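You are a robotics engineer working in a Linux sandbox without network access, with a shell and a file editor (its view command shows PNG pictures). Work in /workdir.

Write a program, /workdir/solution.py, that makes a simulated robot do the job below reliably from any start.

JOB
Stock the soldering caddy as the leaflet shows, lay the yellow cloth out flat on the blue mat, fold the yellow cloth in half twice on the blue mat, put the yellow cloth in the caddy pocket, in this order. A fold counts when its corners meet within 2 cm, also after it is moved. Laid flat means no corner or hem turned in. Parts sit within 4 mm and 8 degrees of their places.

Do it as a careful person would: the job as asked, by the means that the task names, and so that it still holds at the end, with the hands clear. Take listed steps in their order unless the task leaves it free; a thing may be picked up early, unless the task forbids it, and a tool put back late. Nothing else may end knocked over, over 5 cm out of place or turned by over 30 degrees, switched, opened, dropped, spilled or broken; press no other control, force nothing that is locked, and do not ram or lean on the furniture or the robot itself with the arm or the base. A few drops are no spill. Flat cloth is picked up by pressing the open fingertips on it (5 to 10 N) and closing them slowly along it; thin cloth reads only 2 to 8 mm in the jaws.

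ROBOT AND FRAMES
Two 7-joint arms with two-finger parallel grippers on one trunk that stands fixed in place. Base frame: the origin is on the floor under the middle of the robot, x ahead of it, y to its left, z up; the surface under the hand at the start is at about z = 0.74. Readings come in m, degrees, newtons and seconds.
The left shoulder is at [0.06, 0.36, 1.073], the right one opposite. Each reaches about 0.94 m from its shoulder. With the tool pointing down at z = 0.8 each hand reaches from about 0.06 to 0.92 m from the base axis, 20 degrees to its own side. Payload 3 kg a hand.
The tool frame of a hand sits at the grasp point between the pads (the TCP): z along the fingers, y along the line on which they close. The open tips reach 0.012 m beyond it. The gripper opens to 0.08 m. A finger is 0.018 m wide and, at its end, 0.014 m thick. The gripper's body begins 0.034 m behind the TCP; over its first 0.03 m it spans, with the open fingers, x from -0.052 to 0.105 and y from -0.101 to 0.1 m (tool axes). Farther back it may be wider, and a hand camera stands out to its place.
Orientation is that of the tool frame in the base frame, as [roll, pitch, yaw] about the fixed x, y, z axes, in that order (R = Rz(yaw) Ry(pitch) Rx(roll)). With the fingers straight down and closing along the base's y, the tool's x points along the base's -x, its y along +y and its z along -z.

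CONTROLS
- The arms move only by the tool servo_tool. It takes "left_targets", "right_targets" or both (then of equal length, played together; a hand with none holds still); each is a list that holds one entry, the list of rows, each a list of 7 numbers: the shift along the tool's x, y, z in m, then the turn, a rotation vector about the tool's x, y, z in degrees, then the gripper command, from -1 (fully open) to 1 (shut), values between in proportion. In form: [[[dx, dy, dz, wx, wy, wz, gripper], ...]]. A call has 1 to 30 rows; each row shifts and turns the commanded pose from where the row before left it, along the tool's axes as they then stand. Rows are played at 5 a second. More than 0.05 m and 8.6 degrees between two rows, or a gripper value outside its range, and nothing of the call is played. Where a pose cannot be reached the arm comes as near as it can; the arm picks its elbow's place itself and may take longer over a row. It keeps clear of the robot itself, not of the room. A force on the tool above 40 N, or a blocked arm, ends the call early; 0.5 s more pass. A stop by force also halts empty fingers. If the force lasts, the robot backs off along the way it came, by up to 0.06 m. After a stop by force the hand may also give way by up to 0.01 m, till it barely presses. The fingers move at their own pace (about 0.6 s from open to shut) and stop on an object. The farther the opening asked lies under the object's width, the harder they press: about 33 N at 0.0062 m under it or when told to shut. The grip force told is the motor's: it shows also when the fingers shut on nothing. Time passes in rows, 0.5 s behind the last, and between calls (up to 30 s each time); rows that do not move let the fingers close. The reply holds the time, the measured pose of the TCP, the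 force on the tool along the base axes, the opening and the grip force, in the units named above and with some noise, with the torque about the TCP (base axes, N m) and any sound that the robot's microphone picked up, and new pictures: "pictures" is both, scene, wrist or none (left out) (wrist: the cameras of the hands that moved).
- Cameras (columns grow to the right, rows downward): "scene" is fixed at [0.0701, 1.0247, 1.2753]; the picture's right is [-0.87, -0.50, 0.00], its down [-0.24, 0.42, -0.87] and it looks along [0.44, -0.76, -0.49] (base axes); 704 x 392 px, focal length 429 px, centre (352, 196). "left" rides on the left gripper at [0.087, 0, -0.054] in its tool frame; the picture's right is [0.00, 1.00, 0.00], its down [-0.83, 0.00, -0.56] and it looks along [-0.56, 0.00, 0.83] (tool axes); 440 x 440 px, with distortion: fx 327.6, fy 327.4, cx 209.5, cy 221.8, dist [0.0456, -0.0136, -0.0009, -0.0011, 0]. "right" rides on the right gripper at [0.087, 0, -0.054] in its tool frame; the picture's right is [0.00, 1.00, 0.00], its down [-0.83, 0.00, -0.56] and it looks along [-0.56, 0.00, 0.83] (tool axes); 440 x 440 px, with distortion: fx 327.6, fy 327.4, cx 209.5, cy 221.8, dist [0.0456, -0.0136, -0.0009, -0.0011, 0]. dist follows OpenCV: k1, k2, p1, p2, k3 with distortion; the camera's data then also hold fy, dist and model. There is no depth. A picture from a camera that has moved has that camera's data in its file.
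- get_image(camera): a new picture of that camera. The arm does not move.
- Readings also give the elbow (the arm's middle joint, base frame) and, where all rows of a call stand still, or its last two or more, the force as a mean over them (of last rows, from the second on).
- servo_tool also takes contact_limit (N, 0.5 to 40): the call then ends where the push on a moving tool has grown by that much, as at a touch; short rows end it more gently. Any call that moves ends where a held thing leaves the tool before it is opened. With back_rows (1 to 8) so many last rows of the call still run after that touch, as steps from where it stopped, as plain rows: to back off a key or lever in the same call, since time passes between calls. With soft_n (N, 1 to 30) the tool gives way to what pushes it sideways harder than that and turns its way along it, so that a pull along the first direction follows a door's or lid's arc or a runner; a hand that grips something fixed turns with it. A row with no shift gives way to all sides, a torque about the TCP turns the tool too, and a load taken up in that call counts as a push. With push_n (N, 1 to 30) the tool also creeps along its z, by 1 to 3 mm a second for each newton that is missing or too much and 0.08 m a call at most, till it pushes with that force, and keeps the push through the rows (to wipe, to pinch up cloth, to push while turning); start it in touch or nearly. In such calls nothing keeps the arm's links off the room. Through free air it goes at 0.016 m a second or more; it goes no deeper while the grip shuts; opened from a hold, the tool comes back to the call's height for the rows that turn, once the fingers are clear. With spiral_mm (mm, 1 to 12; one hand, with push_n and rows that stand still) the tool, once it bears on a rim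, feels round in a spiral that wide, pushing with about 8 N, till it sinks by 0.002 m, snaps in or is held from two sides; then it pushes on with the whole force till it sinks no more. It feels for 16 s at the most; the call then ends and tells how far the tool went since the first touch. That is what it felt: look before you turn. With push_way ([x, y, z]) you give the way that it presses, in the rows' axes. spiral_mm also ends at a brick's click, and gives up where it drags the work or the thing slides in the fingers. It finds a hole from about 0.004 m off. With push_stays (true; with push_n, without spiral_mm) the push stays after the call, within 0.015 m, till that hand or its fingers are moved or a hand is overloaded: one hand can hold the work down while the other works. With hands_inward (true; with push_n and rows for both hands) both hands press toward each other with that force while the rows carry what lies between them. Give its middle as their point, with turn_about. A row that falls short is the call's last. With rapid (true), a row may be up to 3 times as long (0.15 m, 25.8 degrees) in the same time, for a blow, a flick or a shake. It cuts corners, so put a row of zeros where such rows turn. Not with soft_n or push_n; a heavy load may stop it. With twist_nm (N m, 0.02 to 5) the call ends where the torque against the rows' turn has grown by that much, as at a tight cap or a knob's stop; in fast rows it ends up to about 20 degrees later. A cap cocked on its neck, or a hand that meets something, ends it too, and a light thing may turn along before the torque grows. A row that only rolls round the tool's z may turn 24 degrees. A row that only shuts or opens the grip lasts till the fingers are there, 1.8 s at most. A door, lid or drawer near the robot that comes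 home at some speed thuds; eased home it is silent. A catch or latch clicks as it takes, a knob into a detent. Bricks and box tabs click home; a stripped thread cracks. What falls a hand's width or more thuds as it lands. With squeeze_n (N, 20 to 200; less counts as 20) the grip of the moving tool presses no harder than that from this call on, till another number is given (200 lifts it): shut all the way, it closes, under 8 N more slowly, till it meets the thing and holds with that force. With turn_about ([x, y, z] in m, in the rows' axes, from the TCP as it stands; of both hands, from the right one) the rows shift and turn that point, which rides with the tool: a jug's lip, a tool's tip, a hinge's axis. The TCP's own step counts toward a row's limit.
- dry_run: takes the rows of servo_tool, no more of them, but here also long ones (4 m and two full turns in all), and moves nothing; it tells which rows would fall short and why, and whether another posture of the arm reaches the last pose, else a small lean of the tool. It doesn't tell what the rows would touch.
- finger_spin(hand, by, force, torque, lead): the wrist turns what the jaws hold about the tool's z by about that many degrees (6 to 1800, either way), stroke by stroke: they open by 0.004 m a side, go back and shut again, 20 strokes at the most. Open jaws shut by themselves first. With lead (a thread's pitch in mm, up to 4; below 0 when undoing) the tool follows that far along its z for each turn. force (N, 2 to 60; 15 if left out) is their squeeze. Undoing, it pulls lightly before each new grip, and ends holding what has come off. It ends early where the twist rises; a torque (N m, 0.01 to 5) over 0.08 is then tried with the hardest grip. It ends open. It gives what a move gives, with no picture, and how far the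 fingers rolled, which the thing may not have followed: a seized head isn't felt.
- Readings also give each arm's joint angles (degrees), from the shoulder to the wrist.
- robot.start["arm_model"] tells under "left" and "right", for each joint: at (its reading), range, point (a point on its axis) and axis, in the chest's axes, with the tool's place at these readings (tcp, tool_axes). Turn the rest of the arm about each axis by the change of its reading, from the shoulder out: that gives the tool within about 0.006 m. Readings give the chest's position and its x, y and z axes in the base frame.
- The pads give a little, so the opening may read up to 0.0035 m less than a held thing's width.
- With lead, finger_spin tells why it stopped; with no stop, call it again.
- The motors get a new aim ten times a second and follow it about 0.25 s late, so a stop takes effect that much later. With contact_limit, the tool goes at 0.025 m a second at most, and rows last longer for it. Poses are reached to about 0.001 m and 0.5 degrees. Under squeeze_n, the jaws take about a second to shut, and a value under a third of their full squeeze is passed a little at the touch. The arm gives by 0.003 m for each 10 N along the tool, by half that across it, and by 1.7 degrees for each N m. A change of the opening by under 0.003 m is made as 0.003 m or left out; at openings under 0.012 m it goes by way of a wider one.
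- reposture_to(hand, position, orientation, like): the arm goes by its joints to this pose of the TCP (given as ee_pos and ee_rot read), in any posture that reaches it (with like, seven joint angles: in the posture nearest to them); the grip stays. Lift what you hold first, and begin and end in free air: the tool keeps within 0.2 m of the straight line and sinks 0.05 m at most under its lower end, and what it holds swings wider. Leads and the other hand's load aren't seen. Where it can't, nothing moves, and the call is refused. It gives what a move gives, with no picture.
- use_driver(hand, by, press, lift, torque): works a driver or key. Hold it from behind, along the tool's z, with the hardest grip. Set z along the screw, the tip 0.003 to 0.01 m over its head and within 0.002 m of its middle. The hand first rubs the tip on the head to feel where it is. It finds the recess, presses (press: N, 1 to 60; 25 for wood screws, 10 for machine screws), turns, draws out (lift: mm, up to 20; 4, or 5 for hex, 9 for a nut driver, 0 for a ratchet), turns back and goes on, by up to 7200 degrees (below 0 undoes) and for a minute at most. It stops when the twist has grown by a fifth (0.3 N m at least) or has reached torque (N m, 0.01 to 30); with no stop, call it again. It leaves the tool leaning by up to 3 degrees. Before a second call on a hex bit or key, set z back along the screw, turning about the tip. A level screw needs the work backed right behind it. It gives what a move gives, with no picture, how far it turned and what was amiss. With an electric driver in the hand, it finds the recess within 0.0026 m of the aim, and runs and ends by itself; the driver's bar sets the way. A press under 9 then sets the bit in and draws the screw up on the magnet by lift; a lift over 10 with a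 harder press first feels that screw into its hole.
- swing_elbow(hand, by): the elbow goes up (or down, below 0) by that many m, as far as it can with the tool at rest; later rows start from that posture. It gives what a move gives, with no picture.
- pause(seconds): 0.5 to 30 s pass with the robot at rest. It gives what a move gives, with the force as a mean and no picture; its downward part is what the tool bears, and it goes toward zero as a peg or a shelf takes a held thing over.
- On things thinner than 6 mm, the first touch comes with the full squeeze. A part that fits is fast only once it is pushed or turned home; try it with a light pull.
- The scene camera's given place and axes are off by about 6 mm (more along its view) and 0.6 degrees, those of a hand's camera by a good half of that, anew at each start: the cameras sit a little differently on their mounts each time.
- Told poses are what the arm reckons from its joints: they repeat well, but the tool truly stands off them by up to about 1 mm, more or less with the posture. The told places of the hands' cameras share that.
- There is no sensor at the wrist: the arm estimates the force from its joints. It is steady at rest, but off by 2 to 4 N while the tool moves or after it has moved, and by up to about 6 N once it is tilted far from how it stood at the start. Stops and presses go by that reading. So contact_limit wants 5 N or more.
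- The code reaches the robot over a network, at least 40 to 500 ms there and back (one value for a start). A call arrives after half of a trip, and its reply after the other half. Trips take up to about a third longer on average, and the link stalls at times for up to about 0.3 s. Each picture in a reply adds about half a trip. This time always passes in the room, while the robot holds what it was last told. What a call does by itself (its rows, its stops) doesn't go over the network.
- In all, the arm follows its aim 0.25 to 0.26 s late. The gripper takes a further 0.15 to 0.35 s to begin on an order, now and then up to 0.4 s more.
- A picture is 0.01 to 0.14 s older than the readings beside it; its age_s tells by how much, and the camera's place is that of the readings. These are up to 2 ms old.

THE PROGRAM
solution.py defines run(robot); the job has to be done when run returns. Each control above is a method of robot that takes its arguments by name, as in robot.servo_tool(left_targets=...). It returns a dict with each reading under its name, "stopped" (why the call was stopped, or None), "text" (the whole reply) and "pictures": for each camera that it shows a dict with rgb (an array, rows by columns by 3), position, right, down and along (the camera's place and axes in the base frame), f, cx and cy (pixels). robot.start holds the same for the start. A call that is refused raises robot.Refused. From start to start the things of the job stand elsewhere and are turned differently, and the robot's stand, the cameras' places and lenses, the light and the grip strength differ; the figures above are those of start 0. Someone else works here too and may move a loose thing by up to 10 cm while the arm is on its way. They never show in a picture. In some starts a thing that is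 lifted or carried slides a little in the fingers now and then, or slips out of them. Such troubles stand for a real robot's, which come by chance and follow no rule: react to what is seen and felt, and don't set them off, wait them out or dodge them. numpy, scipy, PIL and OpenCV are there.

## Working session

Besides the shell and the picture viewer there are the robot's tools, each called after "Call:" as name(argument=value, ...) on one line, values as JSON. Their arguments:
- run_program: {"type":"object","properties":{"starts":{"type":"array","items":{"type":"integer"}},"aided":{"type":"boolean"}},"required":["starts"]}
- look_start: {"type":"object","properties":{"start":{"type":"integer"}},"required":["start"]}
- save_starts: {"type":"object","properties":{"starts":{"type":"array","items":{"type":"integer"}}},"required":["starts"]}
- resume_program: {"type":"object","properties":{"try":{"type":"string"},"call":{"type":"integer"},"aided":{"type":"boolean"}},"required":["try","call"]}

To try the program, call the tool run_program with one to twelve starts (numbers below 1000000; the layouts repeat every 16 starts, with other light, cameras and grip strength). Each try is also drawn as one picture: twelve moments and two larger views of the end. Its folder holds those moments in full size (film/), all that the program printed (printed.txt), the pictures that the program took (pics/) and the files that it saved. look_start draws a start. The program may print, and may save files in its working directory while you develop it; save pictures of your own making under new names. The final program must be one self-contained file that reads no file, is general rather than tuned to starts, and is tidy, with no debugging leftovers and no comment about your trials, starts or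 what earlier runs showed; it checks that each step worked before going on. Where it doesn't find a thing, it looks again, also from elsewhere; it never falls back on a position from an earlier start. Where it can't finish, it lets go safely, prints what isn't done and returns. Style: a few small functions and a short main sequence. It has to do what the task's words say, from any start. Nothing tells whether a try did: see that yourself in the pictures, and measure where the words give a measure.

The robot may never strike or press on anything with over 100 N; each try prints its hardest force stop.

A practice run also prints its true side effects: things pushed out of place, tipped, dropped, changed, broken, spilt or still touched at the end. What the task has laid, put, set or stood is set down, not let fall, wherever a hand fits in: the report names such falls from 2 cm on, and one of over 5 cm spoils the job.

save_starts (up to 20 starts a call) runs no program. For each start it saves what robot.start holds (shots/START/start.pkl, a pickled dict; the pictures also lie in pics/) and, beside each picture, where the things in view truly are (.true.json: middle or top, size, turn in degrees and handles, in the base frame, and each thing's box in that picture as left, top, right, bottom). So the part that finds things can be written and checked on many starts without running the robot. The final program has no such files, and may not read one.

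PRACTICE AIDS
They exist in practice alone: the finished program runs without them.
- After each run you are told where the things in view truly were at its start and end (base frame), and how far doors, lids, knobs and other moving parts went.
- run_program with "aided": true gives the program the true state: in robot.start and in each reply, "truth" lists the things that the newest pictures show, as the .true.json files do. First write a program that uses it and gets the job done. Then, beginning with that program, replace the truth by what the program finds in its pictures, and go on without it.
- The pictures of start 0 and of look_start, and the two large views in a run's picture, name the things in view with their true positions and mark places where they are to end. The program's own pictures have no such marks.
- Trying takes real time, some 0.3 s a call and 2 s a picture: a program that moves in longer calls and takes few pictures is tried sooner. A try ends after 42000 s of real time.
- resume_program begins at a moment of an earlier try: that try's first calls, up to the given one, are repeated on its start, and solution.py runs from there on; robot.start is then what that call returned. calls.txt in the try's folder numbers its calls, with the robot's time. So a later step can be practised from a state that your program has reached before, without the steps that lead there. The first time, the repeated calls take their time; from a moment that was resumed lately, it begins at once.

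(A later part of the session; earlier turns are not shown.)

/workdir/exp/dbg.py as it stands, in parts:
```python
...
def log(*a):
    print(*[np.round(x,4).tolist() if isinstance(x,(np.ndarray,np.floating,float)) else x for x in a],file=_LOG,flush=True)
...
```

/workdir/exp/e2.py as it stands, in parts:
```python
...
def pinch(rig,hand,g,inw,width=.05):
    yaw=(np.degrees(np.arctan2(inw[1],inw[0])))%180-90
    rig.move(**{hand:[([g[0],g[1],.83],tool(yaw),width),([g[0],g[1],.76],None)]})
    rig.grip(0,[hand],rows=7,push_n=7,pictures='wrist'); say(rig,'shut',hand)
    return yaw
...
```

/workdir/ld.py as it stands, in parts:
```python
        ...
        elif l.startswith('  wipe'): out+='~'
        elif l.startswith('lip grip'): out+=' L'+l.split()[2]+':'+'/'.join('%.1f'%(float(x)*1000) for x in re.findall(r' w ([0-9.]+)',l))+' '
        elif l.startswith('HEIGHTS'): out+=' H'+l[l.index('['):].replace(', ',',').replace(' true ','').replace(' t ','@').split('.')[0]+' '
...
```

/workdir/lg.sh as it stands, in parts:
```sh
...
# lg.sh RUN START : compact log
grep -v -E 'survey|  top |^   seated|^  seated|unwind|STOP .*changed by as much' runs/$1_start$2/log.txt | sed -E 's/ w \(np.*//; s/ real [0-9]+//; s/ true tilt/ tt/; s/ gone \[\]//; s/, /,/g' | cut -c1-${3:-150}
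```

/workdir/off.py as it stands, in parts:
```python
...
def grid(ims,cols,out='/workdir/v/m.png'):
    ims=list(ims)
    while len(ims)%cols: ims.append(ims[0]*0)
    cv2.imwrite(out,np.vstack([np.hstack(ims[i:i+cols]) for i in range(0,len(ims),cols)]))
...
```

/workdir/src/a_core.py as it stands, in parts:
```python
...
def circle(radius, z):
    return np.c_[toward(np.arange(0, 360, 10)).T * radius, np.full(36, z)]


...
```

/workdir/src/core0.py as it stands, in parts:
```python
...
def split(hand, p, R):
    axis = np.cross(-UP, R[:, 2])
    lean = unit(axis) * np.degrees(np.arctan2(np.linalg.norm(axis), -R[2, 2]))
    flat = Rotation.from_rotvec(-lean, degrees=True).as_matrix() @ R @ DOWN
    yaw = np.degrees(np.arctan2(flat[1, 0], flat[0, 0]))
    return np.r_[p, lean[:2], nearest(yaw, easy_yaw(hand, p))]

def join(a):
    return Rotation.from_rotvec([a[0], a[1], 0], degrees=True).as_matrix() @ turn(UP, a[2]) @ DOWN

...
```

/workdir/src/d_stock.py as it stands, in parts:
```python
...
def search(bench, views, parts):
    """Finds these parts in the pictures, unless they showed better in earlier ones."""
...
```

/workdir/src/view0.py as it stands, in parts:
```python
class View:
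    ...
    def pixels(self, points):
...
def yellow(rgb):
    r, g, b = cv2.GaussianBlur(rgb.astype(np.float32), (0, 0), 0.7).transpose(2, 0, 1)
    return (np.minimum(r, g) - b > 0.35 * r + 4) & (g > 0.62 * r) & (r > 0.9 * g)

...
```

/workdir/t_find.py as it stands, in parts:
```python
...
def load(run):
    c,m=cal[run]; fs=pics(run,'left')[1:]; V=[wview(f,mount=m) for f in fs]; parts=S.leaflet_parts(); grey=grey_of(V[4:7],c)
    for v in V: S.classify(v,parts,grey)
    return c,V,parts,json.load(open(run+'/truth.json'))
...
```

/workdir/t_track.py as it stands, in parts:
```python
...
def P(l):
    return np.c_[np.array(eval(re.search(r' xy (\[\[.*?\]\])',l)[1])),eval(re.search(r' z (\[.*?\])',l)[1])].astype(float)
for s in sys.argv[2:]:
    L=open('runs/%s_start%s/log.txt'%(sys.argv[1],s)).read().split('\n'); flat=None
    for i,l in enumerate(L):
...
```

```bash
cd /workdir && cat src/a_core.py
```

```text
import itertools

import cv2
import numpy as np
from scipy import ndimage
from scipy.optimize import least_squares
from scipy.spatial import ConvexHull
from scipy.spatial.transform import Rotation

HANDS = ("left", "right")
SHOULDER = {"left": np.array([0.06, 0.36, 1.073]), "right": np.array([0.06, -0.36, 1.073])}
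LENS = np.array([0.087, 0.0, -0.054])
UP = np.array([0.0, 0.0, 1.0])
DOWN = np.diag([-1.0, 1.0, -1.0])
MAT = 0.74


class Unfinished(Exception):
    """The job can't be taken any further."""


# ---------------------------------------------------------------- geometry

def unit(v):
    return np.asarray(v, float) / max(np.linalg.norm(v), 1e-12)


def norm(v):
    return np.linalg.norm(v, axis=-1)


def turn(axis, degrees):
    return Rotation.from_rotvec(unit(axis) * degrees, degrees=True).as_matrix()


def swing(a, b):
    """The least turn that takes one unit vector to another."""
    return turn(np.cross(a, b), np.degrees(np.arctan2(norm(np.cross(a, b)), a @ b)))


def heading(v):
    return np.degrees(np.arctan2(v[1], v[0]))


def toward(degrees):
    return np.array([np.cos(np.radians(degrees)), np.sin(np.radians(degrees))])


def across(v):
    """The level vector a quarter turn to the left of v."""
    return np.array([-v[1], v[0]])


def nearest(angle, to, period=360):
    return to + (angle - to + period / 2) % period - period / 2


def above(xy, height):
    return np.array([xy[0], xy[1], MAT + height])


def compose(a, b):
    """A pose given in the axes of another; a pose is a place and axes."""
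    return a[0] + a[1] @ b[0], a[1] @ b[1]


def inverse(pose):
    return -pose[0] @ pose[1], pose[1].T


def shifted(pose, x):
    return pose[0] + x[:3], Rotation.from_rotvec(x[3:]).as_matrix() @ pose[1]


def placed(points, pose):
    return pose[0] + points @ pose[1].T


def raised(pose, by):
    return pose[0] + UP * by, pose[1]


def angle_between(R, S):
    return np.degrees(Rotation.from_matrix(S.T @ R).magnitude())


def tool(yaw=0.0, pitch=0.0):
    """Fingers down and turned by yaw; a pitch above 0 swings the tips to the camera's side."""
    return turn(UP, yaw) @ turn([0, 1, 0], pitch) @ DOWN


def leaned(R, way, degrees):
    """R with the fingertips swung toward a level direction."""
    return turn([way[1], -way[0], 0], degrees) @ R


def easy_yaw(hand, p):
    """The yaw at which the last wrist joint is in the middle of its range."""
    return heading(p[:2] - SHOULDER[hand][:2]) + (-45 if hand == "left" else 45)


def reach_left(hand, p, R=DOWN):
    """How far inside the arm's reach a pose lies (below 0: outside)."""
    wrist = p - 0.21 * R[:, 2] - SHOULDER[hand]
    return min(0.718 - np.hypot(norm(wrist[:2]) - 0.088, wrist[2]), norm(wrist[:2]) - 0.315)


def in_reach(hand, p, R):
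    """The pose, leaned as little as the arm needs to get there."""
    out = unit(p[:2] - SHOULDER[hand][:2])
    tries = (leaned(R, out, lean) for lean in sorted(range(-40, 42, 2), key=abs))
    return p, next((S for S in tries if reach_left(hand, p, S) > 0.004), R)


def tip_depth(R, opening):
    """How far the fingertips reach below the TCP."""
    return abs(R[2]) @ [0.009, opening / 2 + 0.014, 0.012]


def box(low, high):
    return np.array(list(itertools.product(*zip(low, high))), float)


def circle(radius, z):
    return np.c_[toward(np.arange(0, 360, 10)).T * radius, np.full(36, z)]


def fingers(opening):
    """The corners of both fingers in the tool's axes."""
    side = [(0, 0.012), (0.014, 0.012), (0.027, -0.016), (0.027, -0.034), (0, -0.034)]
    return np.array([[(x, s * (opening / 2 + y), z) for y, z in side for x in (-0.01, 0.01)] for s in (1, -1)])


PALM = [box((-0.023, -0.102, -0.045), (0.023, 0.102, -0.034)), box((-0.03, -0.102, -0.11), (0.03, 0.102, -0.045)),
        box((-0.052, -0.017, -0.088), (0, 0.017, -0.046)), box((0, -0.016, -0.085), (0.116, 0.016, -0.048)),
        np.r_[circle(0.05, -0.27)[::3], circle(0.05, -0.1)[::3]]]


def forearm(hand, p, R):
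    """Where the elbow and the wrist are when the elbow is up."""
    shoulder, z = SHOULDER[hand], R[:, 2]
    top = p - 0.21 * z
    wrist = top - 0.088 * unit(top - shoulder - (top - shoulder) @ z * z)
    way, far = unit(wrist - shoulder), norm(wrist - shoulder)
    part = (far ** 2 + 0.327 ** 2 - 0.393 ** 2) / (2 * far)
    return shoulder + part * way + np.sqrt(max(0.327 ** 2 - part ** 2, 0)) * unit(UP - way[2] * way), wrist


def wrist_bend(hand, p, R):
    """The angle between forearm and tool; the wrist flails where it is small."""
    elbow, wrist = forearm(hand, p, R)
    return np.degrees(np.arccos(unit(wrist - elbow) @ R[:, 2]))


def arm_balls(hand, p, R):
    """Balls (middles, radii) that cover the forearm and the hand."""
    body = np.array([[0, 0, -0.21], [0, 0, -0.15], [0, 0.07, -0.07], [0, -0.07, -0.07], [-0.02, 0, -0.07], [0.095, 0, -0.067]])
    return np.r_[np.linspace(*forearm(hand, p, R), 7), placed(body, (p, R))], np.array([0.06] * 8 + [0.05, 0.032, 0.032, 0.032, 0.022])


def arms_apart(left, right):
    """The clearance between the arms at two poses."""
    (a, r), (b, s) = arm_balls("left", *left), arm_balls("right", *right)
    return (norm(a[:, None] - b) - r[:, None] - s).min()


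# ---------------------------------------------------------------- moving

def split(hand, p, R):
    """A pose as place, lean and yaw, in which straight paths stay clear of the wrist's limits."""
    axis = np.cross(-UP, R[:, 2])
    lean = unit(axis) * np.degrees(np.arctan2(norm(axis), -R[2, 2]))
    flat = Rotation.from_rotvec(-lean, degrees=True).as_matrix() @ R @ DOWN
    return np.r_[p, lean[:2], nearest(heading(flat[:, 0]), easy_yaw(hand, p))]


def join(a):
    return a[:3], Rotation.from_rotvec([a[3], a[4], 0], degrees=True).as_matrix() @ tool(a[5])


class Rig:
    """The robot, moved by poses in the base frame."""

    def __init__(self, robot):
        self.robot, self.now = robot, robot.start
        self.opening = {hand: min(self.width(hand), 0.08) for hand in HANDS}
        self.mount = {hand: np.zeros(6) for hand in HANDS}
        self.keep_off = lambda p, R: p

    def pose(self, hand):
        angles = self.now[hand + "_ee_rot"]
        return np.array(self.now[hand + "_ee_pos"]), Rotation.from_euler("xyz", angles, degrees=True).as_matrix()

    def width(self, hand):
        return self.now[hand + "_grip_width"]

    def view(self, hand):
        reply = self.robot.get_image(camera=hand)
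        note_truth(reply)  #DEV
        p, R = self.pose(hand)
        return View(reply["pictures"][hand], self.mount[hand], p + fingers(self.width(hand)) @ R.T)

    def rows(self, hand, track):
        (p, R), rows = self.pose(hand), []
        for q, S, opening in track:
            spin = Rotation.from_matrix(R.T @ S).as_rotvec(degrees=True)
            rows.append([float(v) for v in (*R.T @ (q - p), *spin, np.clip(1 - opening / 0.04, -1, 1))])
            p, R = q, S
        return [rows]

    def rows_done(self, tracks):
        """How far a call for both hands got; it ends at a row that falls short."""
        off = sum(np.array([norm(p - self.pose(h)[0]) + angle_between(R, self.pose(h)[1]) / 1000 for p, R, _ in track[:30]])
                  for h, track in tracks.items())
        if off[-1] > 0.012: log("  ENDED", self.now["t"], len(off) - np.argmin(off[::-1]), len(off), off.min())  #DEV
        return len(off) - (np.argmin(off[::-1]) if off[-1] > 0.012 else 0)

    def play(self, tracks, **options):
        """Plays one (place, axes, opening) per row and hand; tells why it was stopped, if it was."""
        for call in range(10):
            if not all(self.is_at(h, *track[0][:2], 0.0499, 8.5) for h, track in tracks.items()):
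                bridge = self.steps({h: track[:1] for h, track in tracks.items()}, 0.2)
                tracks = {h: [*bridge[h], *track[1:]] for h, track in tracks.items()}
                log("  LAG", self.now["t"], len(bridge[next(iter(bridge))]))  #DEV
            self.now = self.robot.servo_tool(**{h + "_targets": self.rows(h, track[:30]) for h, track in tracks.items()}, **options)
            done = self.rows_done(tracks) if len(tracks) > 1 and not self.now["stopped"] and "push_n" not in options else 30
            self.opening.update({h: track[:done][-1][2] for h, track in tracks.items()})
            tracks = {h: track[done:] for h, track in tracks.items()}
            note_truth(self.now)  #DEV
            if self.now["stopped"]: log("  STOP", self.now["t"], self.now["stopped"][:150])  #DEV
            if self.now["stopped"] or not any(tracks.values()):
                break
        return self.now["stopped"]

    def steps(self, ways, speed):
        """Rows through each hand's goals (place, axes or None[, opening]), the hands keeping step."""
        at = {h: np.r_[split(h, *self.pose(h)), self.opening[h]] for h in ways}
        tracks = {h: [] for h in ways}
        for goals in zip(*ways.values()):
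            to = {h: np.r_[np.r_[g[0], at[h][3:6]] if g[1] is None else split(h, *g[:2]), g[2] if g[2:] else at[h][6]]
                  for h, g in zip(ways, goals)}
            steps = max(max(norm((to[h] - at[h])[:3]) * 5 / speed, norm((to[h] - at[h])[3:6]) / 7 - 0.01, 1) for h in ways)
            for s, h in itertools.product(np.linspace(0, 1, int(np.ceil(steps)) + 1)[1:], ways):
                a = at[h] + s * (to[h] - at[h])
                tracks[h].append((*join(a), a[6]))
            at = to
        return tracks

    def tracks(self, ways, speed):
        """The steps through the goals, bent round what is in the way."""
        return self.steps({h: [(self.keep_off(p, R), R, opening) for p, R, opening in track]
                           for h, track in self.steps(ways, speed).items()}, 0.245)

    def move(self, ways, speed=0.2, **options):
        return self.play(self.tracks(ways, speed), **options)

    def is_at(self, hand, p, R, gap=0.003, degrees=1.5):
        q, S = self.pose(hand)
        return norm(q - p) < gap and angle_between(R, S) < degrees

    def go(self, ways, speed=0.24):
        """Moves through free air and makes up for what fell short; tells whether the hands got there."""
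        ends = {h: [track[-1]] for h, track in self.tracks(ways, speed).items()}
        for attempt in range(3):
            if self.move(ends if attempt else ways, speed):
                return False
            if all(self.is_at(h, *ends[h][0][:2]) for h in ends):
                return True
            log("  SHORT", self.now["t"], {h: np.round(split(h, *self.pose(h)) - split(h, *ends[h][0][:2]), 3).tolist() for h in ends})  #DEV
        return False

    def can_reach(self, ways):
        """Whether the arms get through the goals, each other and their own limits counted."""
        tracks = {h: track[(len(track) - 1) % 4::4] for h, track in self.tracks(ways, 0.24).items()}
        try:
            text = self.robot.dry_run(**{h + "_targets": self.rows(h, track[-30:]) for h, track in tracks.items()})["text"]
        except self.robot.Refused as why:
            log("  REFUSED", why)  #DEV
            return False
        if "every row is in reach" not in text: log("  dry", text[:400].replace("\n", " "))  #DEV
        return "every row is in reach" in text

    def unwind(self, hand, goal=None):
        """Brings an elbow that has swung aside back up, or a stuck arm to its goal; the hand must be in free air."""
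        angles, (p, R) = self.now[hand + "_joint angles"], goal or self.pose(hand)
        if abs(angles[2]) < 25 and (abs(angles[4]) < 25 or R[2, 2] > -0.95) and self.is_at(hand, p, R, 0.02, 8):
            return
        side, out = 1 if hand == "right" else -1, heading(p[:2] - SHOULDER[hand][:2])
        like = [side * out, 0, 0, 120, 0, 60, side * (out - split(hand, p, R)[5])]
        try:
            self.now = self.robot.reposture_to(hand=hand, position=p.tolist(), like=[float(a) for a in like],
                                               orientation=Rotation.from_matrix(R).as_euler("xyz", degrees=True).tolist())
            log("  unwind", hand, angles, self.now[hand + "_joint angles"])  #DEV
        except self.robot.Refused as why:
            log("  unwind refused", why)  #DEV
            pass

    def travel(self, hand, p, R):
        """Takes the empty hand to a pose high over the bench, keeping it off its shoulder."""
        here, out = self.pose(hand)[0], self.pose(hand)[0] - SHOULDER[hand]
        clear = here + np.r_[unit(out[:2]) * max(0.42 - norm(out[:2]), 0), max(MAT + 0.16 - here[2], 0)]
        self.go({hand: [(clear, None)] * bool(norm(clear - here) > 0.01) + [(p, R, 0.08)]})
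        self.unwind(hand, (p, R))

    def lift(self, hands, height):
        """Takes the hands straight up to at least this height over the mat."""
        self.move({h: [(np.maximum(self.pose(h)[0], [-9, -9, MAT + height]), None)] for h in hands})
```

```bash
cd /workdir && cat > t_peek.py <<'E'
# t_peek.py RUN starts: crops of 'peek' views with the true corners
from off import *
import pickle
ims=[]
for s in sys.argv[2:]:
    for f in sorted(glob.glob(f'runs/{sys.argv[1]}_start{s}/keep*.pkl')):
        k=pickle.load(open(f,'rb'))
        if k['tag']!='peek' or k['true'][:,2].min()<.75: continue
        v=S.View(k['shot'],np.zeros(6)); v.at,v.R=k['at'],k['R']; px=v.pixels(k['true']); c=np.int32(px.mean(0)); r=60; z=4
        im=cv2.getRectSubPix(k['shot']['rgb'][:,:,::-1].copy(),(2*r+1,2*r+1),tuple(map(float,c)))
        g=im.astype(float)[:,:,2]; m=S.yellow(v); lo,hi=np.percentile(k['shot']['rgb'][:,:,0][m],[1,99.5])
        im=np.uint8(np.clip((im.astype(float)-lo*.6)/(hi-lo*.6)*255,0,255))
        im=cv2.resize(im,None,fx=z,fy=z,interpolation=cv2.INTER_CUBIC)
        for p,t in zip(px,k['true']):
            q=tuple(np.int32((p-c+r+.5)*z)); cv2.circle(im,q,2,(0,0,255),-1); cv2.putText(im,'%d'%(1000*(t[2]-.754)),(q[0]+4,q[1]),0,.4,(255,0,0),1)
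        cv2.putText(im,s+' '+f[-7:-4],(5,15),0,.5,(255,255,255),1); ims.append(im)
grid(ims,4)
E
python3 t_peek.py 048 736 737 739 741 743 744 746 747 749 750 751
```

```text
(no output)
```

View /workdir/v/m.png

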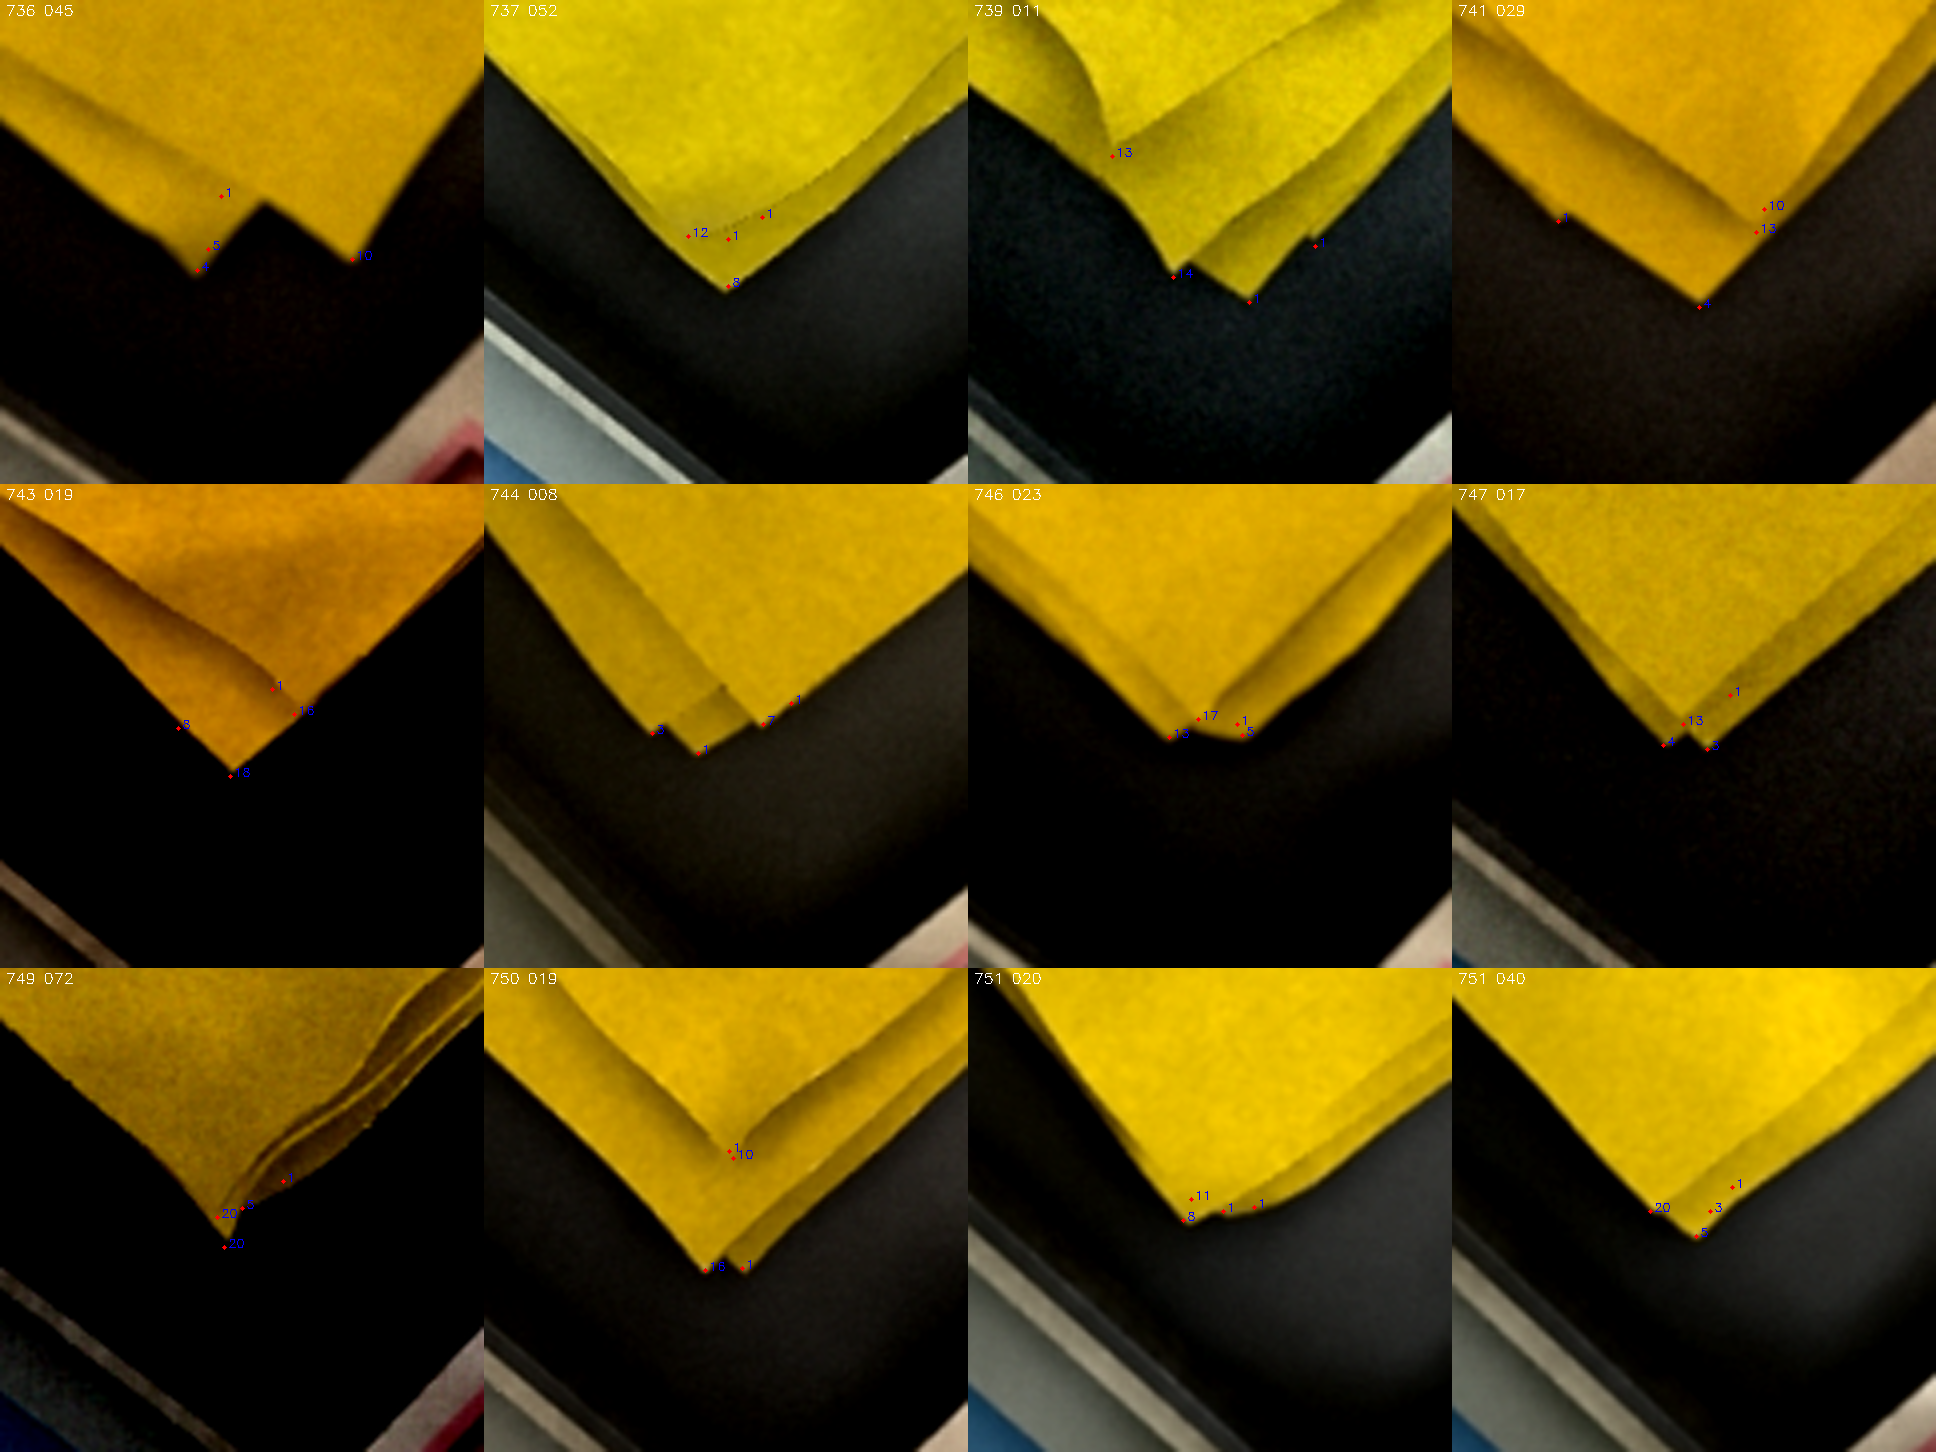

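```bash
cd /workdir
for s in 736 737 739 741 743 744 746 747 749 750 751; do echo == $s; awk '/^ONCE/{on=1} on&&/hem lacks/{printf "lacks%.0f ",$3*1000} on&&/^slid back/{printf "slid %s/%s ",$14,$25; } on&&/REGRIP/{printf "REGRIP "} on&&/STOP/{printf "STOP "} on&&/^pinched/{print; on=0} /^state/{on=0}' runs/048_start$s/log.txt | sed -E 's/real [0-9]+ //; s/\[[^]]*\] F //g' | cut -c1-220; done
```

```text
== 736
lacks7 lacks4 lacks-2 slid -1.6,/-0.7, pinched HemRidge 2 stretch [0.23 0.14] t 1294.3 | l [0.5, -1.8, 0.1] w 0.0026 | r [-0.3, -2.6, 5.7] w 0.0019
lacks7 lacks7 lacks7 STOP slid 0.1,/0.0, REGRIP slid 0.7,/-0.1, pinched HemRidge 2 stretch [0.23 0.14] t 1806.0 | l [0.5, 0.5, -1.2] w 0.0 | r [-0.7, 0.0, 3.3] w 0.0022
lacks7 STOP lacks7 STOP lacks7 STOP slid 1.4,/-0.4, pinched HemRidge 2 stretch [0.25 0.14] t 1853.0 | l [-0.7, 1.7, -1.5] w 0.0019 | r [-1.6, -0.4, 1.1] w 0.005
lacks-2 STOP slid 0.6,/-0.7, pinched HemRidge 2 stretch [0.23 0.14] t 3148.1 | l [-0.6, 0.6, -0.4] w 0.0029 | r [-1.8, -0.4, 3.2] w 0.0022
== 737
lacks6 lacks-0 slid -0.2,/-0.5, pinched HemRidge 2 stretch [0.16 0.12] t 753.4 | l [2.0, -0.2, 0.1] w 0.0023 | r [0.9, -0.5, 5.2] w 0.0022
lacks2 lacks0 slid -0.7,/0.9, pinched HemRidge 2 stretch [0.16 0.12] t 1120.2 | l [0.4, 0.3, 1.1] w 0.002 | r [1.8, 0.3, 4.1] w 0.0022
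lacks0 STOP slid 0.2,/-0.4, pinched HemRidge 2 stretch [0.17 0.12] t 1158.2 | l [1.3, 0.7, 1.5] w 0.0032 | r [1.2, 2.7, 8.1] w 0.0022
lacks0 STOP slid 0.2,/-0.7, REGRIP slid 0.4,/-1.3, pinched HemRidge 2 stretch [0.16 0.12] t 1682.8 | l [2.6, 0.6, 0.8] w 0.0 | r [-1.6, -1.1, 7.0] w 0.0022
lacks4 lacks-2 STOP slid 0.6,/-1.0, pinched HemRidge 2 stretch [0.16 0.13] t 1722.5 | l [1.2, 0.5, 1.6] w 0.0027 | r [-0.9, -1.4, 0.1] w 0.002
lacks4 lacks0 slid -0.8,/-0.1, pinched HemRidge 2 stretch [0.16 0.12] t 3826.8 | l [3.0, -0.6, 0.9] w 0.0038 | r [-0.1, -0.5, 6.5] w 0.0022
== 739
lacks6 lacks0 slid -1.5,/0.8, pinched HemRidge 2 stretch [0.21 0.07] t 952.3 | l [1.5, -2.2, 3.2] w 0.0034 | r [0.9, 1.4, 5.2] w 0.0023
== 741
lacks7 lacks7 lacks7 slid -2.2,/1.9, pinched HemRidge 2 stretch [0.21 0.07] t 721.0 | l [0.3, 0.1, 1.3] w 0.002 | r [-3.8, 3.0, 8.5] w 0.002
lacks7 lacks7 lacks7 slid -0.7,/0.2, pinched HemRidge 2 stretch [0.23 0.07] t 768.3 | l [0.8, -1.1, -0.4] w 0.0025 | r [-1.1, -0.4, 9.0] w 0.0055
lacks-2 slid 0.9,/1.0, pinched HemRidge 2 stretch [0.21 0.07] t 1332.7 | l [1.2, 0.6, 0.9] w 0.003 | r [-2.2, 1.8, 5.6] w 0.002
lacks7 lacks2 lacks-1 slid 1.0,/-0.4, pinched HemRidge 2 stretch [0.21 0.07] t 1754.8 | l [2.2, -0.3, 1.2] w 0.0027 | r [-1.9, -0.5, 6.4] w 0.003
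== 743
lacks-2 slid -0.6,/-0.5, pinched HemRidge 2 stretch [0.2  0.07] t 1706.1 | l [3.4, -0.7, 1.3] w 0.0046 | r [-1.4, -0.9, 6.7] w 0.0049
== 744
lacks-2 slid -0.9,/-0.4, pinched HemRidge 2 stretch [0.17 0.04] t 741.6 | l [-3.0, -0.1, 2.8] w 0.0032 | r [-0.4, 1.9, 4.8] w 0.0022
== 746
lacks-2 STOP slid -0.7,/-0.8, pinched HemRidge 2 stretch [0.23 0.07] t 1244.2 | l [-0.7, -0.1, 1.2] w 0.0032 | r [1.6, -1.1, 2.7] w 0.004
== 747
lacks6 lacks-1 slid 2.3,/-2.8, pinched HemRidge 2 stretch [0.19 0.11] t 895.2 | l [0.4, 2.5, 0.3] w 0.0026 | r [2.1, -3.0, 4.5] w 0.0022
lacks-2 slid -0.9,/-0.5, pinched HemRidge 2 stretch [0.19 0.12] t 1466.0 | l [2.0, 0.0, 0.8] w 0.0037 | r [1.4, -0.1, 3.0] w 0.0022
== 749
lacks4 lacks0 slid 0.3,/1.6, pinched HemRidge 2 stretch [0.22 0.1 ] t 1408.9 | l [2.6, 0.8, 4.1] w 0.0022 | r [-2.6, 1.8, 8.4] w 0.002
lacks5 lacks4 lacks4 lacks4 slid 0.5,/-1.0, pinched HemRidge 2 stretch [0.22 0.1 ] t 1455.7 | l [0.3, -1.2, -1.6] w 0.003 | r [-0.3, 2.2, 4.2] w 0.0022
lacks7 lacks7 lacks7 slid 1.3,/1.5, REGRIP slid -0.7,/-0.8, pinched HemRidge 2 stretch [0.21 0.1 ] t 1943.2 | l [0.9, 3.2, 2.0] w 0.0 | r [-1.5, -0.6, 6.3] w 0.0022
lacks6 lacks6 lacks4 lacks0 slid 1.0,/2.0, pinched HemRidge 2 stretch [0.21 0.1 ] t 2987.3 | l [0.7, 1.7, -1.4] w 0.002 | r [-0.5, 2.6, 7.1] w 0.0022
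lacks-4 slid 0.6,/2.1, pinched HemRidge 2 stretch [0.22 0.1 ] t 4792.6 | l [-0.7, -0.2, -0.7] w 0.0034 | r [-0.3, 1.8, 9.3] w 0.005
lacks-4 slid -0.1,/3.5, pinched HemRidge 2 stretch [0.22 0.1 ] t 5136.4 | l [-0.7, 0.7, -1.2] w 0.0038 | r [-1.0, 4.4, 7.8] w 0.002
== 750
lacks7 lacks0 slid -1.3,/0.6, pinched HemRidge 2 stretch [0.21 0.07] t 788.3 | l [1.4, -1.4, 2.0] w 0.0027 | r [0.4, 0.3, 7.8] w 0.0031
== 751
lacks0 slid -3.0,/0.6, pinched HemRidge 2 stretch [0.21 0.07] t 724.5 | l [2.1, -3.3, -0.9] w 0.0034 | r [2.3, 0.5, 5.4] w 0.0065
lacks-2 slid -1.5,/-0.9, pinched HemRidge 2 stretch [0.21 0.07] t 1540.3 | l [1.4, -0.4, -0.2] w 0.0034 | r [2.0, 0.9, 4.9] w 0.0048
lacks7 lacks7 lacks7 slid -1.6,/1.2, pinched HemRidge 2 stretch [0.2  0.07] t 1880.4 | l [2.1, -1.4, 0.1] w 0.002 | r [1.8, 0.6, 5.0] w 0.002
lacks7 lacks7 STOP lacks7 slid -1.9,/-0.9, pinched HemRidge 2 stretch [0.22 0.07] t 1923.2 | l [1.6, -0.8, -1.1] w 0.0024 | r [3.4, -0.4, 5.2] w 0.0088
lacks0 slid -2.4,/-0.3, pinched HemRidge 2 stretch [0.21 0.07] t 2594.9 | l [3.0, -0.5, 0.4] w 0.0037 | r [1.5, -0.4, 5.1] w 0.002
```

```bash
cd /workdir && cat > t_once2.py <<'E'
# fold-1 stagger vs fold-2 pinch. t_once2.py RUN starts
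import sys,re,numpy as np
def P(l): return np.c_[np.array(eval(re.search(r' xy (\[\[.*?\]\])',l)[1])),eval(re.search(r' z (\[.*?\])',l)[1])].astype(float)
for s in sys.argv[2:]:
    L=open('runs/%s_start%s/log.txt'%(sys.argv[1],s)).read().split('\n'); on=0
    h=np.radians(float([k for k in L if k.startswith('  place')][1].split('] ')[1].split()[0])); A=np.array([[np.cos(h),-np.sin(h)],[np.sin(h),np.cos(h)]])
    for l in L:
        if l.startswith('close'):
            c=np.array(eval(l[6:l.index(' open')]))
            if float(l.split('open ')[1].split()[0])>.85: flat=(c-[0,0,.74])*1000; on=1; out=''
        if on and l.startswith(('hanging','comb','draped','ONCE')):
            q=flat-flat.mean(0); o=[int(np.argmax(q[:,:2]@d)) for d in ((-1,.8),(.8,1),(1,-.8),(-.8,-1))]
            c=P(l)[o]; q=c[:,:2]@A
            if l.startswith('hanging'): out+=' hang dz %3d %3d'%(c[0,2]-c[1,2],c[3,2]-c[2,2])
            else: out+=' %s %3d %3d'%(l[:4],q[0,1]-q[1,1],q[3,1]-q[2,1])
            if l.startswith('ONCE'): out+=' du %3d %3d z%-16s'%(q[0,0]-q[1,0],q[3,0]-q[2,0],c[:,2].astype(int).tolist()); on=0; wait=1
        elif 'hem lacks' in l and wait: out+=' l%d'%(1000*float(l.split()[2]))
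        elif l.startswith('pinched HemRidge') and wait: print(s,l.split(' t ')[1].split()[0].ljust(6),out,'w',re.findall(r' w ([0-9.]+)',l)); wait=0
E
python3 t_once2.py 048 736 737 739 741 743 744 746 747 749 750 751; cat t_pic.py mp.py
```

```text
736 1294.3  hang dz  -8   8 comb  12   3 drap  12  -2 ONCE  12  -2 du   9   2 z[9, 11, 1, 13]   l7 l4 l-1 w ['0.0026', '0.0019']
736 1806.0  hang dz   5   1 comb   2   4 drap  -2   0 ONCE  -1   1 du  -3  -4 z[5, 1, 2, 4]     l7 l7 l7 w ['0.0', '0.0022']
736 3148.1  hang dz  -5   0 comb   0   4 drap   0   0 ONCE   0   0 du   5   5 z[13, 1, 1, 9]    l-2 w ['0.0029', '0.0022']
737 753.4   hang dz  -4   0 comb   6   3 drap   4   0 ONCE   4   0 du   8   4 z[6, 1, 6, 11]    l5 l0 w ['0.0023', '0.0022']
737 1120.2  hang dz  -1   3 comb   5   1 drap   1   0 ONCE   1   0 du  -5   0 z[11, 8, 2, 14]   l2 l0 w ['0.002', '0.0022']
737 1682.8  hang dz  -2   0 comb   2   2 drap   0   2 ONCE   0   1 du   2   0 z[12, 1, 5, 7]    l0 w ['0.0', '0.0022']
737 3826.8  hang dz   5  -3 comb   1   6 drap   1   5 ONCE   2   5 du  -3   1 z[1, 1, 9, 12]    l4 l0 w ['0.0038', '0.0022']
739 952.3   hang dz  -1   2 comb   5   1 drap   3  -2 ONCE   3  -1 du   3   1 z[14, 11, 3, 10]  l6 l0 w ['0.0034', '0.0023']
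741 721.0   hang dz   1   1 comb   3   3 drap   0   2 ONCE   0   2 du  -3  -3 z[10, 1, 4, 7]    l7 l7 l7 w ['0.002', '0.002']
741 1332.7  hang dz  -3  -3 comb   4   3 drap   3   1 ONCE   3   1 du   2   1 z[8, 5, 2, 10]    l-2 w ['0.003', '0.002']
741 1754.8  hang dz  -3   2 comb   4   5 drap   2   0 ONCE   2   0 du   6   2 z[10, 8, 1, 13]   l7 l2 l-1 w ['0.0027', '0.003']
743 1706.1  hang dz   4   1 comb  -2   1 drap  -3   0 ONCE  -3   1 du  -4   1 z[12, 9, 1, 15]   l-2 w ['0.0046', '0.0049']
744 741.6   hang dz   3  -5 comb   6  -3 drap   2  -4 ONCE   2  -4 du   1   0 z[3, 1, 7, 7]     l-2 w ['0.0032', '0.0022']
746 1244.2  hang dz   1  -4 comb   0   4 drap   0   4 ONCE   0   4 du   0  -7 z[11, 2, 10, 16]  l-1 w ['0.0032', '0.004']
747 895.2   hang dz  -4   3 comb   4   2 drap   1   1 ONCE   1   1 du   5   3 z[9, 1, 7, 8]     l5 l-1 w ['0.0026', '0.0022']
747 1466.0  hang dz  -3  -1 comb   2   5 drap   2   0 ONCE   2   0 du   0   0 z[11, 1, 1, 7]    l-2 w ['0.0037', '0.0022']
749 1408.9  hang dz  -2  -2 comb   5   4 drap   3   0 ONCE   3   1 du   1   3 z[9, 3, 1, 12]    l3 l0 w ['0.0022', '0.002']
749 1943.2  hang dz   1   4 comb   7   0 drap   4  -4 ONCE   3  -4 du   2   4 z[11, 8, 3, 13]   l7 l7 l7 w ['0.0', '0.0022']
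749 2987.3  hang dz  -4   0 comb   7   4 drap   5   0 ONCE   5   0 du   7   0 z[21, 9, 1, 12]   l5 l6 l3 l0 w ['0.002', '0.0022']
749 4792.6  hang dz  -2   7 comb   3   0 drap   1  -6 ONCE   0  -6 du   6  14 z[15, 1, 5, 15]   l-4 w ['0.0034', '0.005']
749 5136.4  hang dz  -2  -5 comb  -3   4 drap   0   4 ONCE   0   4 du   1   0 z[16, 10, 11, 24] l-4 w ['0.0038', '0.002']
750 788.3   hang dz   1   3 comb   0   4 drap  -1   0 ONCE  -1   0 du   1   3 z[8, 7, 6, 10]    l7 l0 w ['0.0027', '0.0031']
751 724.5   hang dz  -4   2 comb   1   0 drap   0  -1 ONCE   0   0 du   0   0 z[15, 12, 7, 13]  l0 w ['0.0034', '0.0065']
751 1540.3  hang dz  -3   3 comb   6   4 drap   0   2 ONCE   0   3 du  -4  -5 z[3, 1, 9, 13]    l-2 w ['0.0034', '0.0048']
751 1880.4  hang dz  -3  -5 comb   4   6 drap   0   1 ONCE   1   1 du   1  -1 z[12, 9, 1, 2]    l7 l7 l7 w ['0.002', '0.002']
751 2594.9  hang dz   1   1 comb   1   3 drap   0   3 ONCE   0   3 du  -3  -1 z[15, 1, 4, 7]    l0 w ['0.0037', '0.002']
# t_pic.py RUN START pattern -> picture numbers whose camera lies nearest to the logged hand places
import sys,re,glob,json,numpy as np
r='runs/%s_start%s/'%(sys.argv[1],sys.argv[2])
P=[(f.split('/')[-1][:-5],json.load(open(f))) for f in sorted(glob.glob(r+'pics/*.json')) if 'true' not in f]
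for l in open(r+'log.txt'):
    if re.search(sys.argv[3],l):
        out=[]
        for h,p in re.findall(r'\| ([lr]) (\[[^\]]*\])',l):
            p=np.array(eval(p)); best=[]
            for n,j in P:
                if n[4]==h and 'position' in j:
                    rt,dn,al=(np.array(j[k]) for k in('right','down','along')); x=-.83*dn-.56*al; z=-.56*dn+.83*al
                    best.append((np.linalg.norm(np.array(j['position'])-.087*x+.054*z-p),n))
            out.append(min(best)[1][:5].replace('_',''))
        print(l[:40].strip(),*out)
#!/usr/bin/env python3
# mp.py cols scale crop(y0:y1 or -) RUN:name,name ...   names like 125r, or -3l (3rd picture of that camera from the end)
import sys,glob,cv2,numpy as np,os
cols=int(sys.argv[1]); sc=float(sys.argv[2]); y0,y1=(0,440) if sys.argv[3]=='-' else map(int,sys.argv[3].split(':')); ims=[]
for a in sys.argv[4:]:
    r,names=a.split(':'); run=sorted(glob.glob('runs/'+r.replace('_','_start')+'*'))[0]
    for n in names.split(','):
        cam={'l':'left','r':'right'}[n[-1]]; k=int(n[:-1]); f=sorted(glob.glob(f'{run}/pics/*_{cam}.png'))[k] if k<0 else f'{run}/pics/{k:03d}_{cam}.png'
        im=cv2.imread(f)[::-1,::-1][y0:y1]; im=cv2.resize(im,None,fx=sc,fy=sc,interpolation=cv2.INTER_AREA if sc<1 else cv2.INTER_CUBIC)
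        cv2.putText(im,run[-3:]+':'+os.path.basename(f)[:5],(3,im.shape[0]-5),0,.45,(0,0,255),1); ims.append(im)
while len(ims)%cols: ims.append(ims[0]*0)
cv2.imwrite('v/m.png',np.vstack([np.hstack(ims[i:i+cols]) for i in range(0,len(ims),cols)]))
```

```bash
cd /workdir && ls runs/048_start741/pics | head; cat runs/048_start741/pics/000_left.json 2>/dev/null | head -30; grep -n "" runs/048_start741/calls.txt | sed -n '330,345p' | cut -c1-200
```

```text
000_left.json
000_left.png
000_right.json
000_right.png
000_scene.json
000_scene.png
006_left.json
006_left.png
008_left.json
008_left.png
{"position": [0.5087, 0.3536, 1.0745], "right": [-0.0006, 1.0, 0.0001], "down": [0.8264, 0.0004, 0.5631], "along": [0.5631, 0.0005, -0.8264], "f": 327.6, "cx": 209.5, "cy": 221.8, "fy": 327.4, "dist": [0.0456, -0.0136, -0.0009, -0.0011, 0], "model": "radial", "age_s": 0.093}330:330 653.9 s servo_tool
331:331 654.1 s get_image
332:332 655.6 s servo_tool
333:333 658.9 s servo_tool
334:334 661.7 s servo_tool
335:335 665.8 s servo_tool
336:336 667.7 s servo_tool
337:337 672.2 s servo_tool
338:338 673.9 s servo_tool
339:339 676.7 s servo_tool
340:340 678.0 s servo_tool
341:341 681.1 s servo_tool
342:342 682.2 s servo_tool
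343:343 686.0 s servo_tool
344:344 689.2 s servo_tool
345:345 689.3 s get_image
```

```bash
cd /workdir && cat > tp.py <<'E'
#!/usr/bin/env python3
# tp.py RUN_START t0 t1 [l|r] -> picture names between robot times
import sys,glob,os
r,s=sys.argv[1].split('_'); d=f'runs/{r}_start{s}/'; T={int(l.split()[0]):float(l.split()[1]) for l in open(d+'calls.txt') if l[0].isdigit()}
out=[]
for f in glob.glob(d+'pics/*.png'):
    n,c=os.path.basename(f)[:-4].split('_')
    if float(sys.argv[2])<=T.get(int(n),-1)<=float(sys.argv[3]) and c[0] in (sys.argv[4] if len(sys.argv)>4 else 'lr'): out.append((int(n),c[0]))
print(sys.argv[1]+':'+','.join('%d%s'%x for x in sorted(out)))
E
chmod +x tp.py; ./tp.py 048_741 690 721 l;  ./tp.py 048_751 1850 1880 l; ./tp.py 048_737 730 753 l; ./tp.py 048_737 1660 1683 l;./tp.py 048_744 720 741 l; ./tp.py 048_749 1910 1943 l; ./mp.py 4 1.1 0:300 $(./tp.py 048_741 690 721 l) $(./tp.py 048_751 1850 1880 l) $(./tp.py 048_737 730 753 l) $(./tp.py 048_737 1660 1683 l) $(./tp.py 048_744 720 741 l) $(./tp.py 048_749 1910 1943 l)
```

```text
048_741:357l
048_751:
048_737:383l
048_737:
048_744:371l
048_749:Traceback (most recent call last):
  File "/workdir/./mp.py", line 8, in <module>
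    cam={'l':'left','r':'right'}[n[-1]]; k=int(n[:-1]); f=sorted(glob.glob(f'{run}/pics/*_{cam}.png'))[k] if k<0 else f'{run}/pics/{k:03d}_{cam}.png'
                                 ~^^^^
IndexError: string index out of range
```

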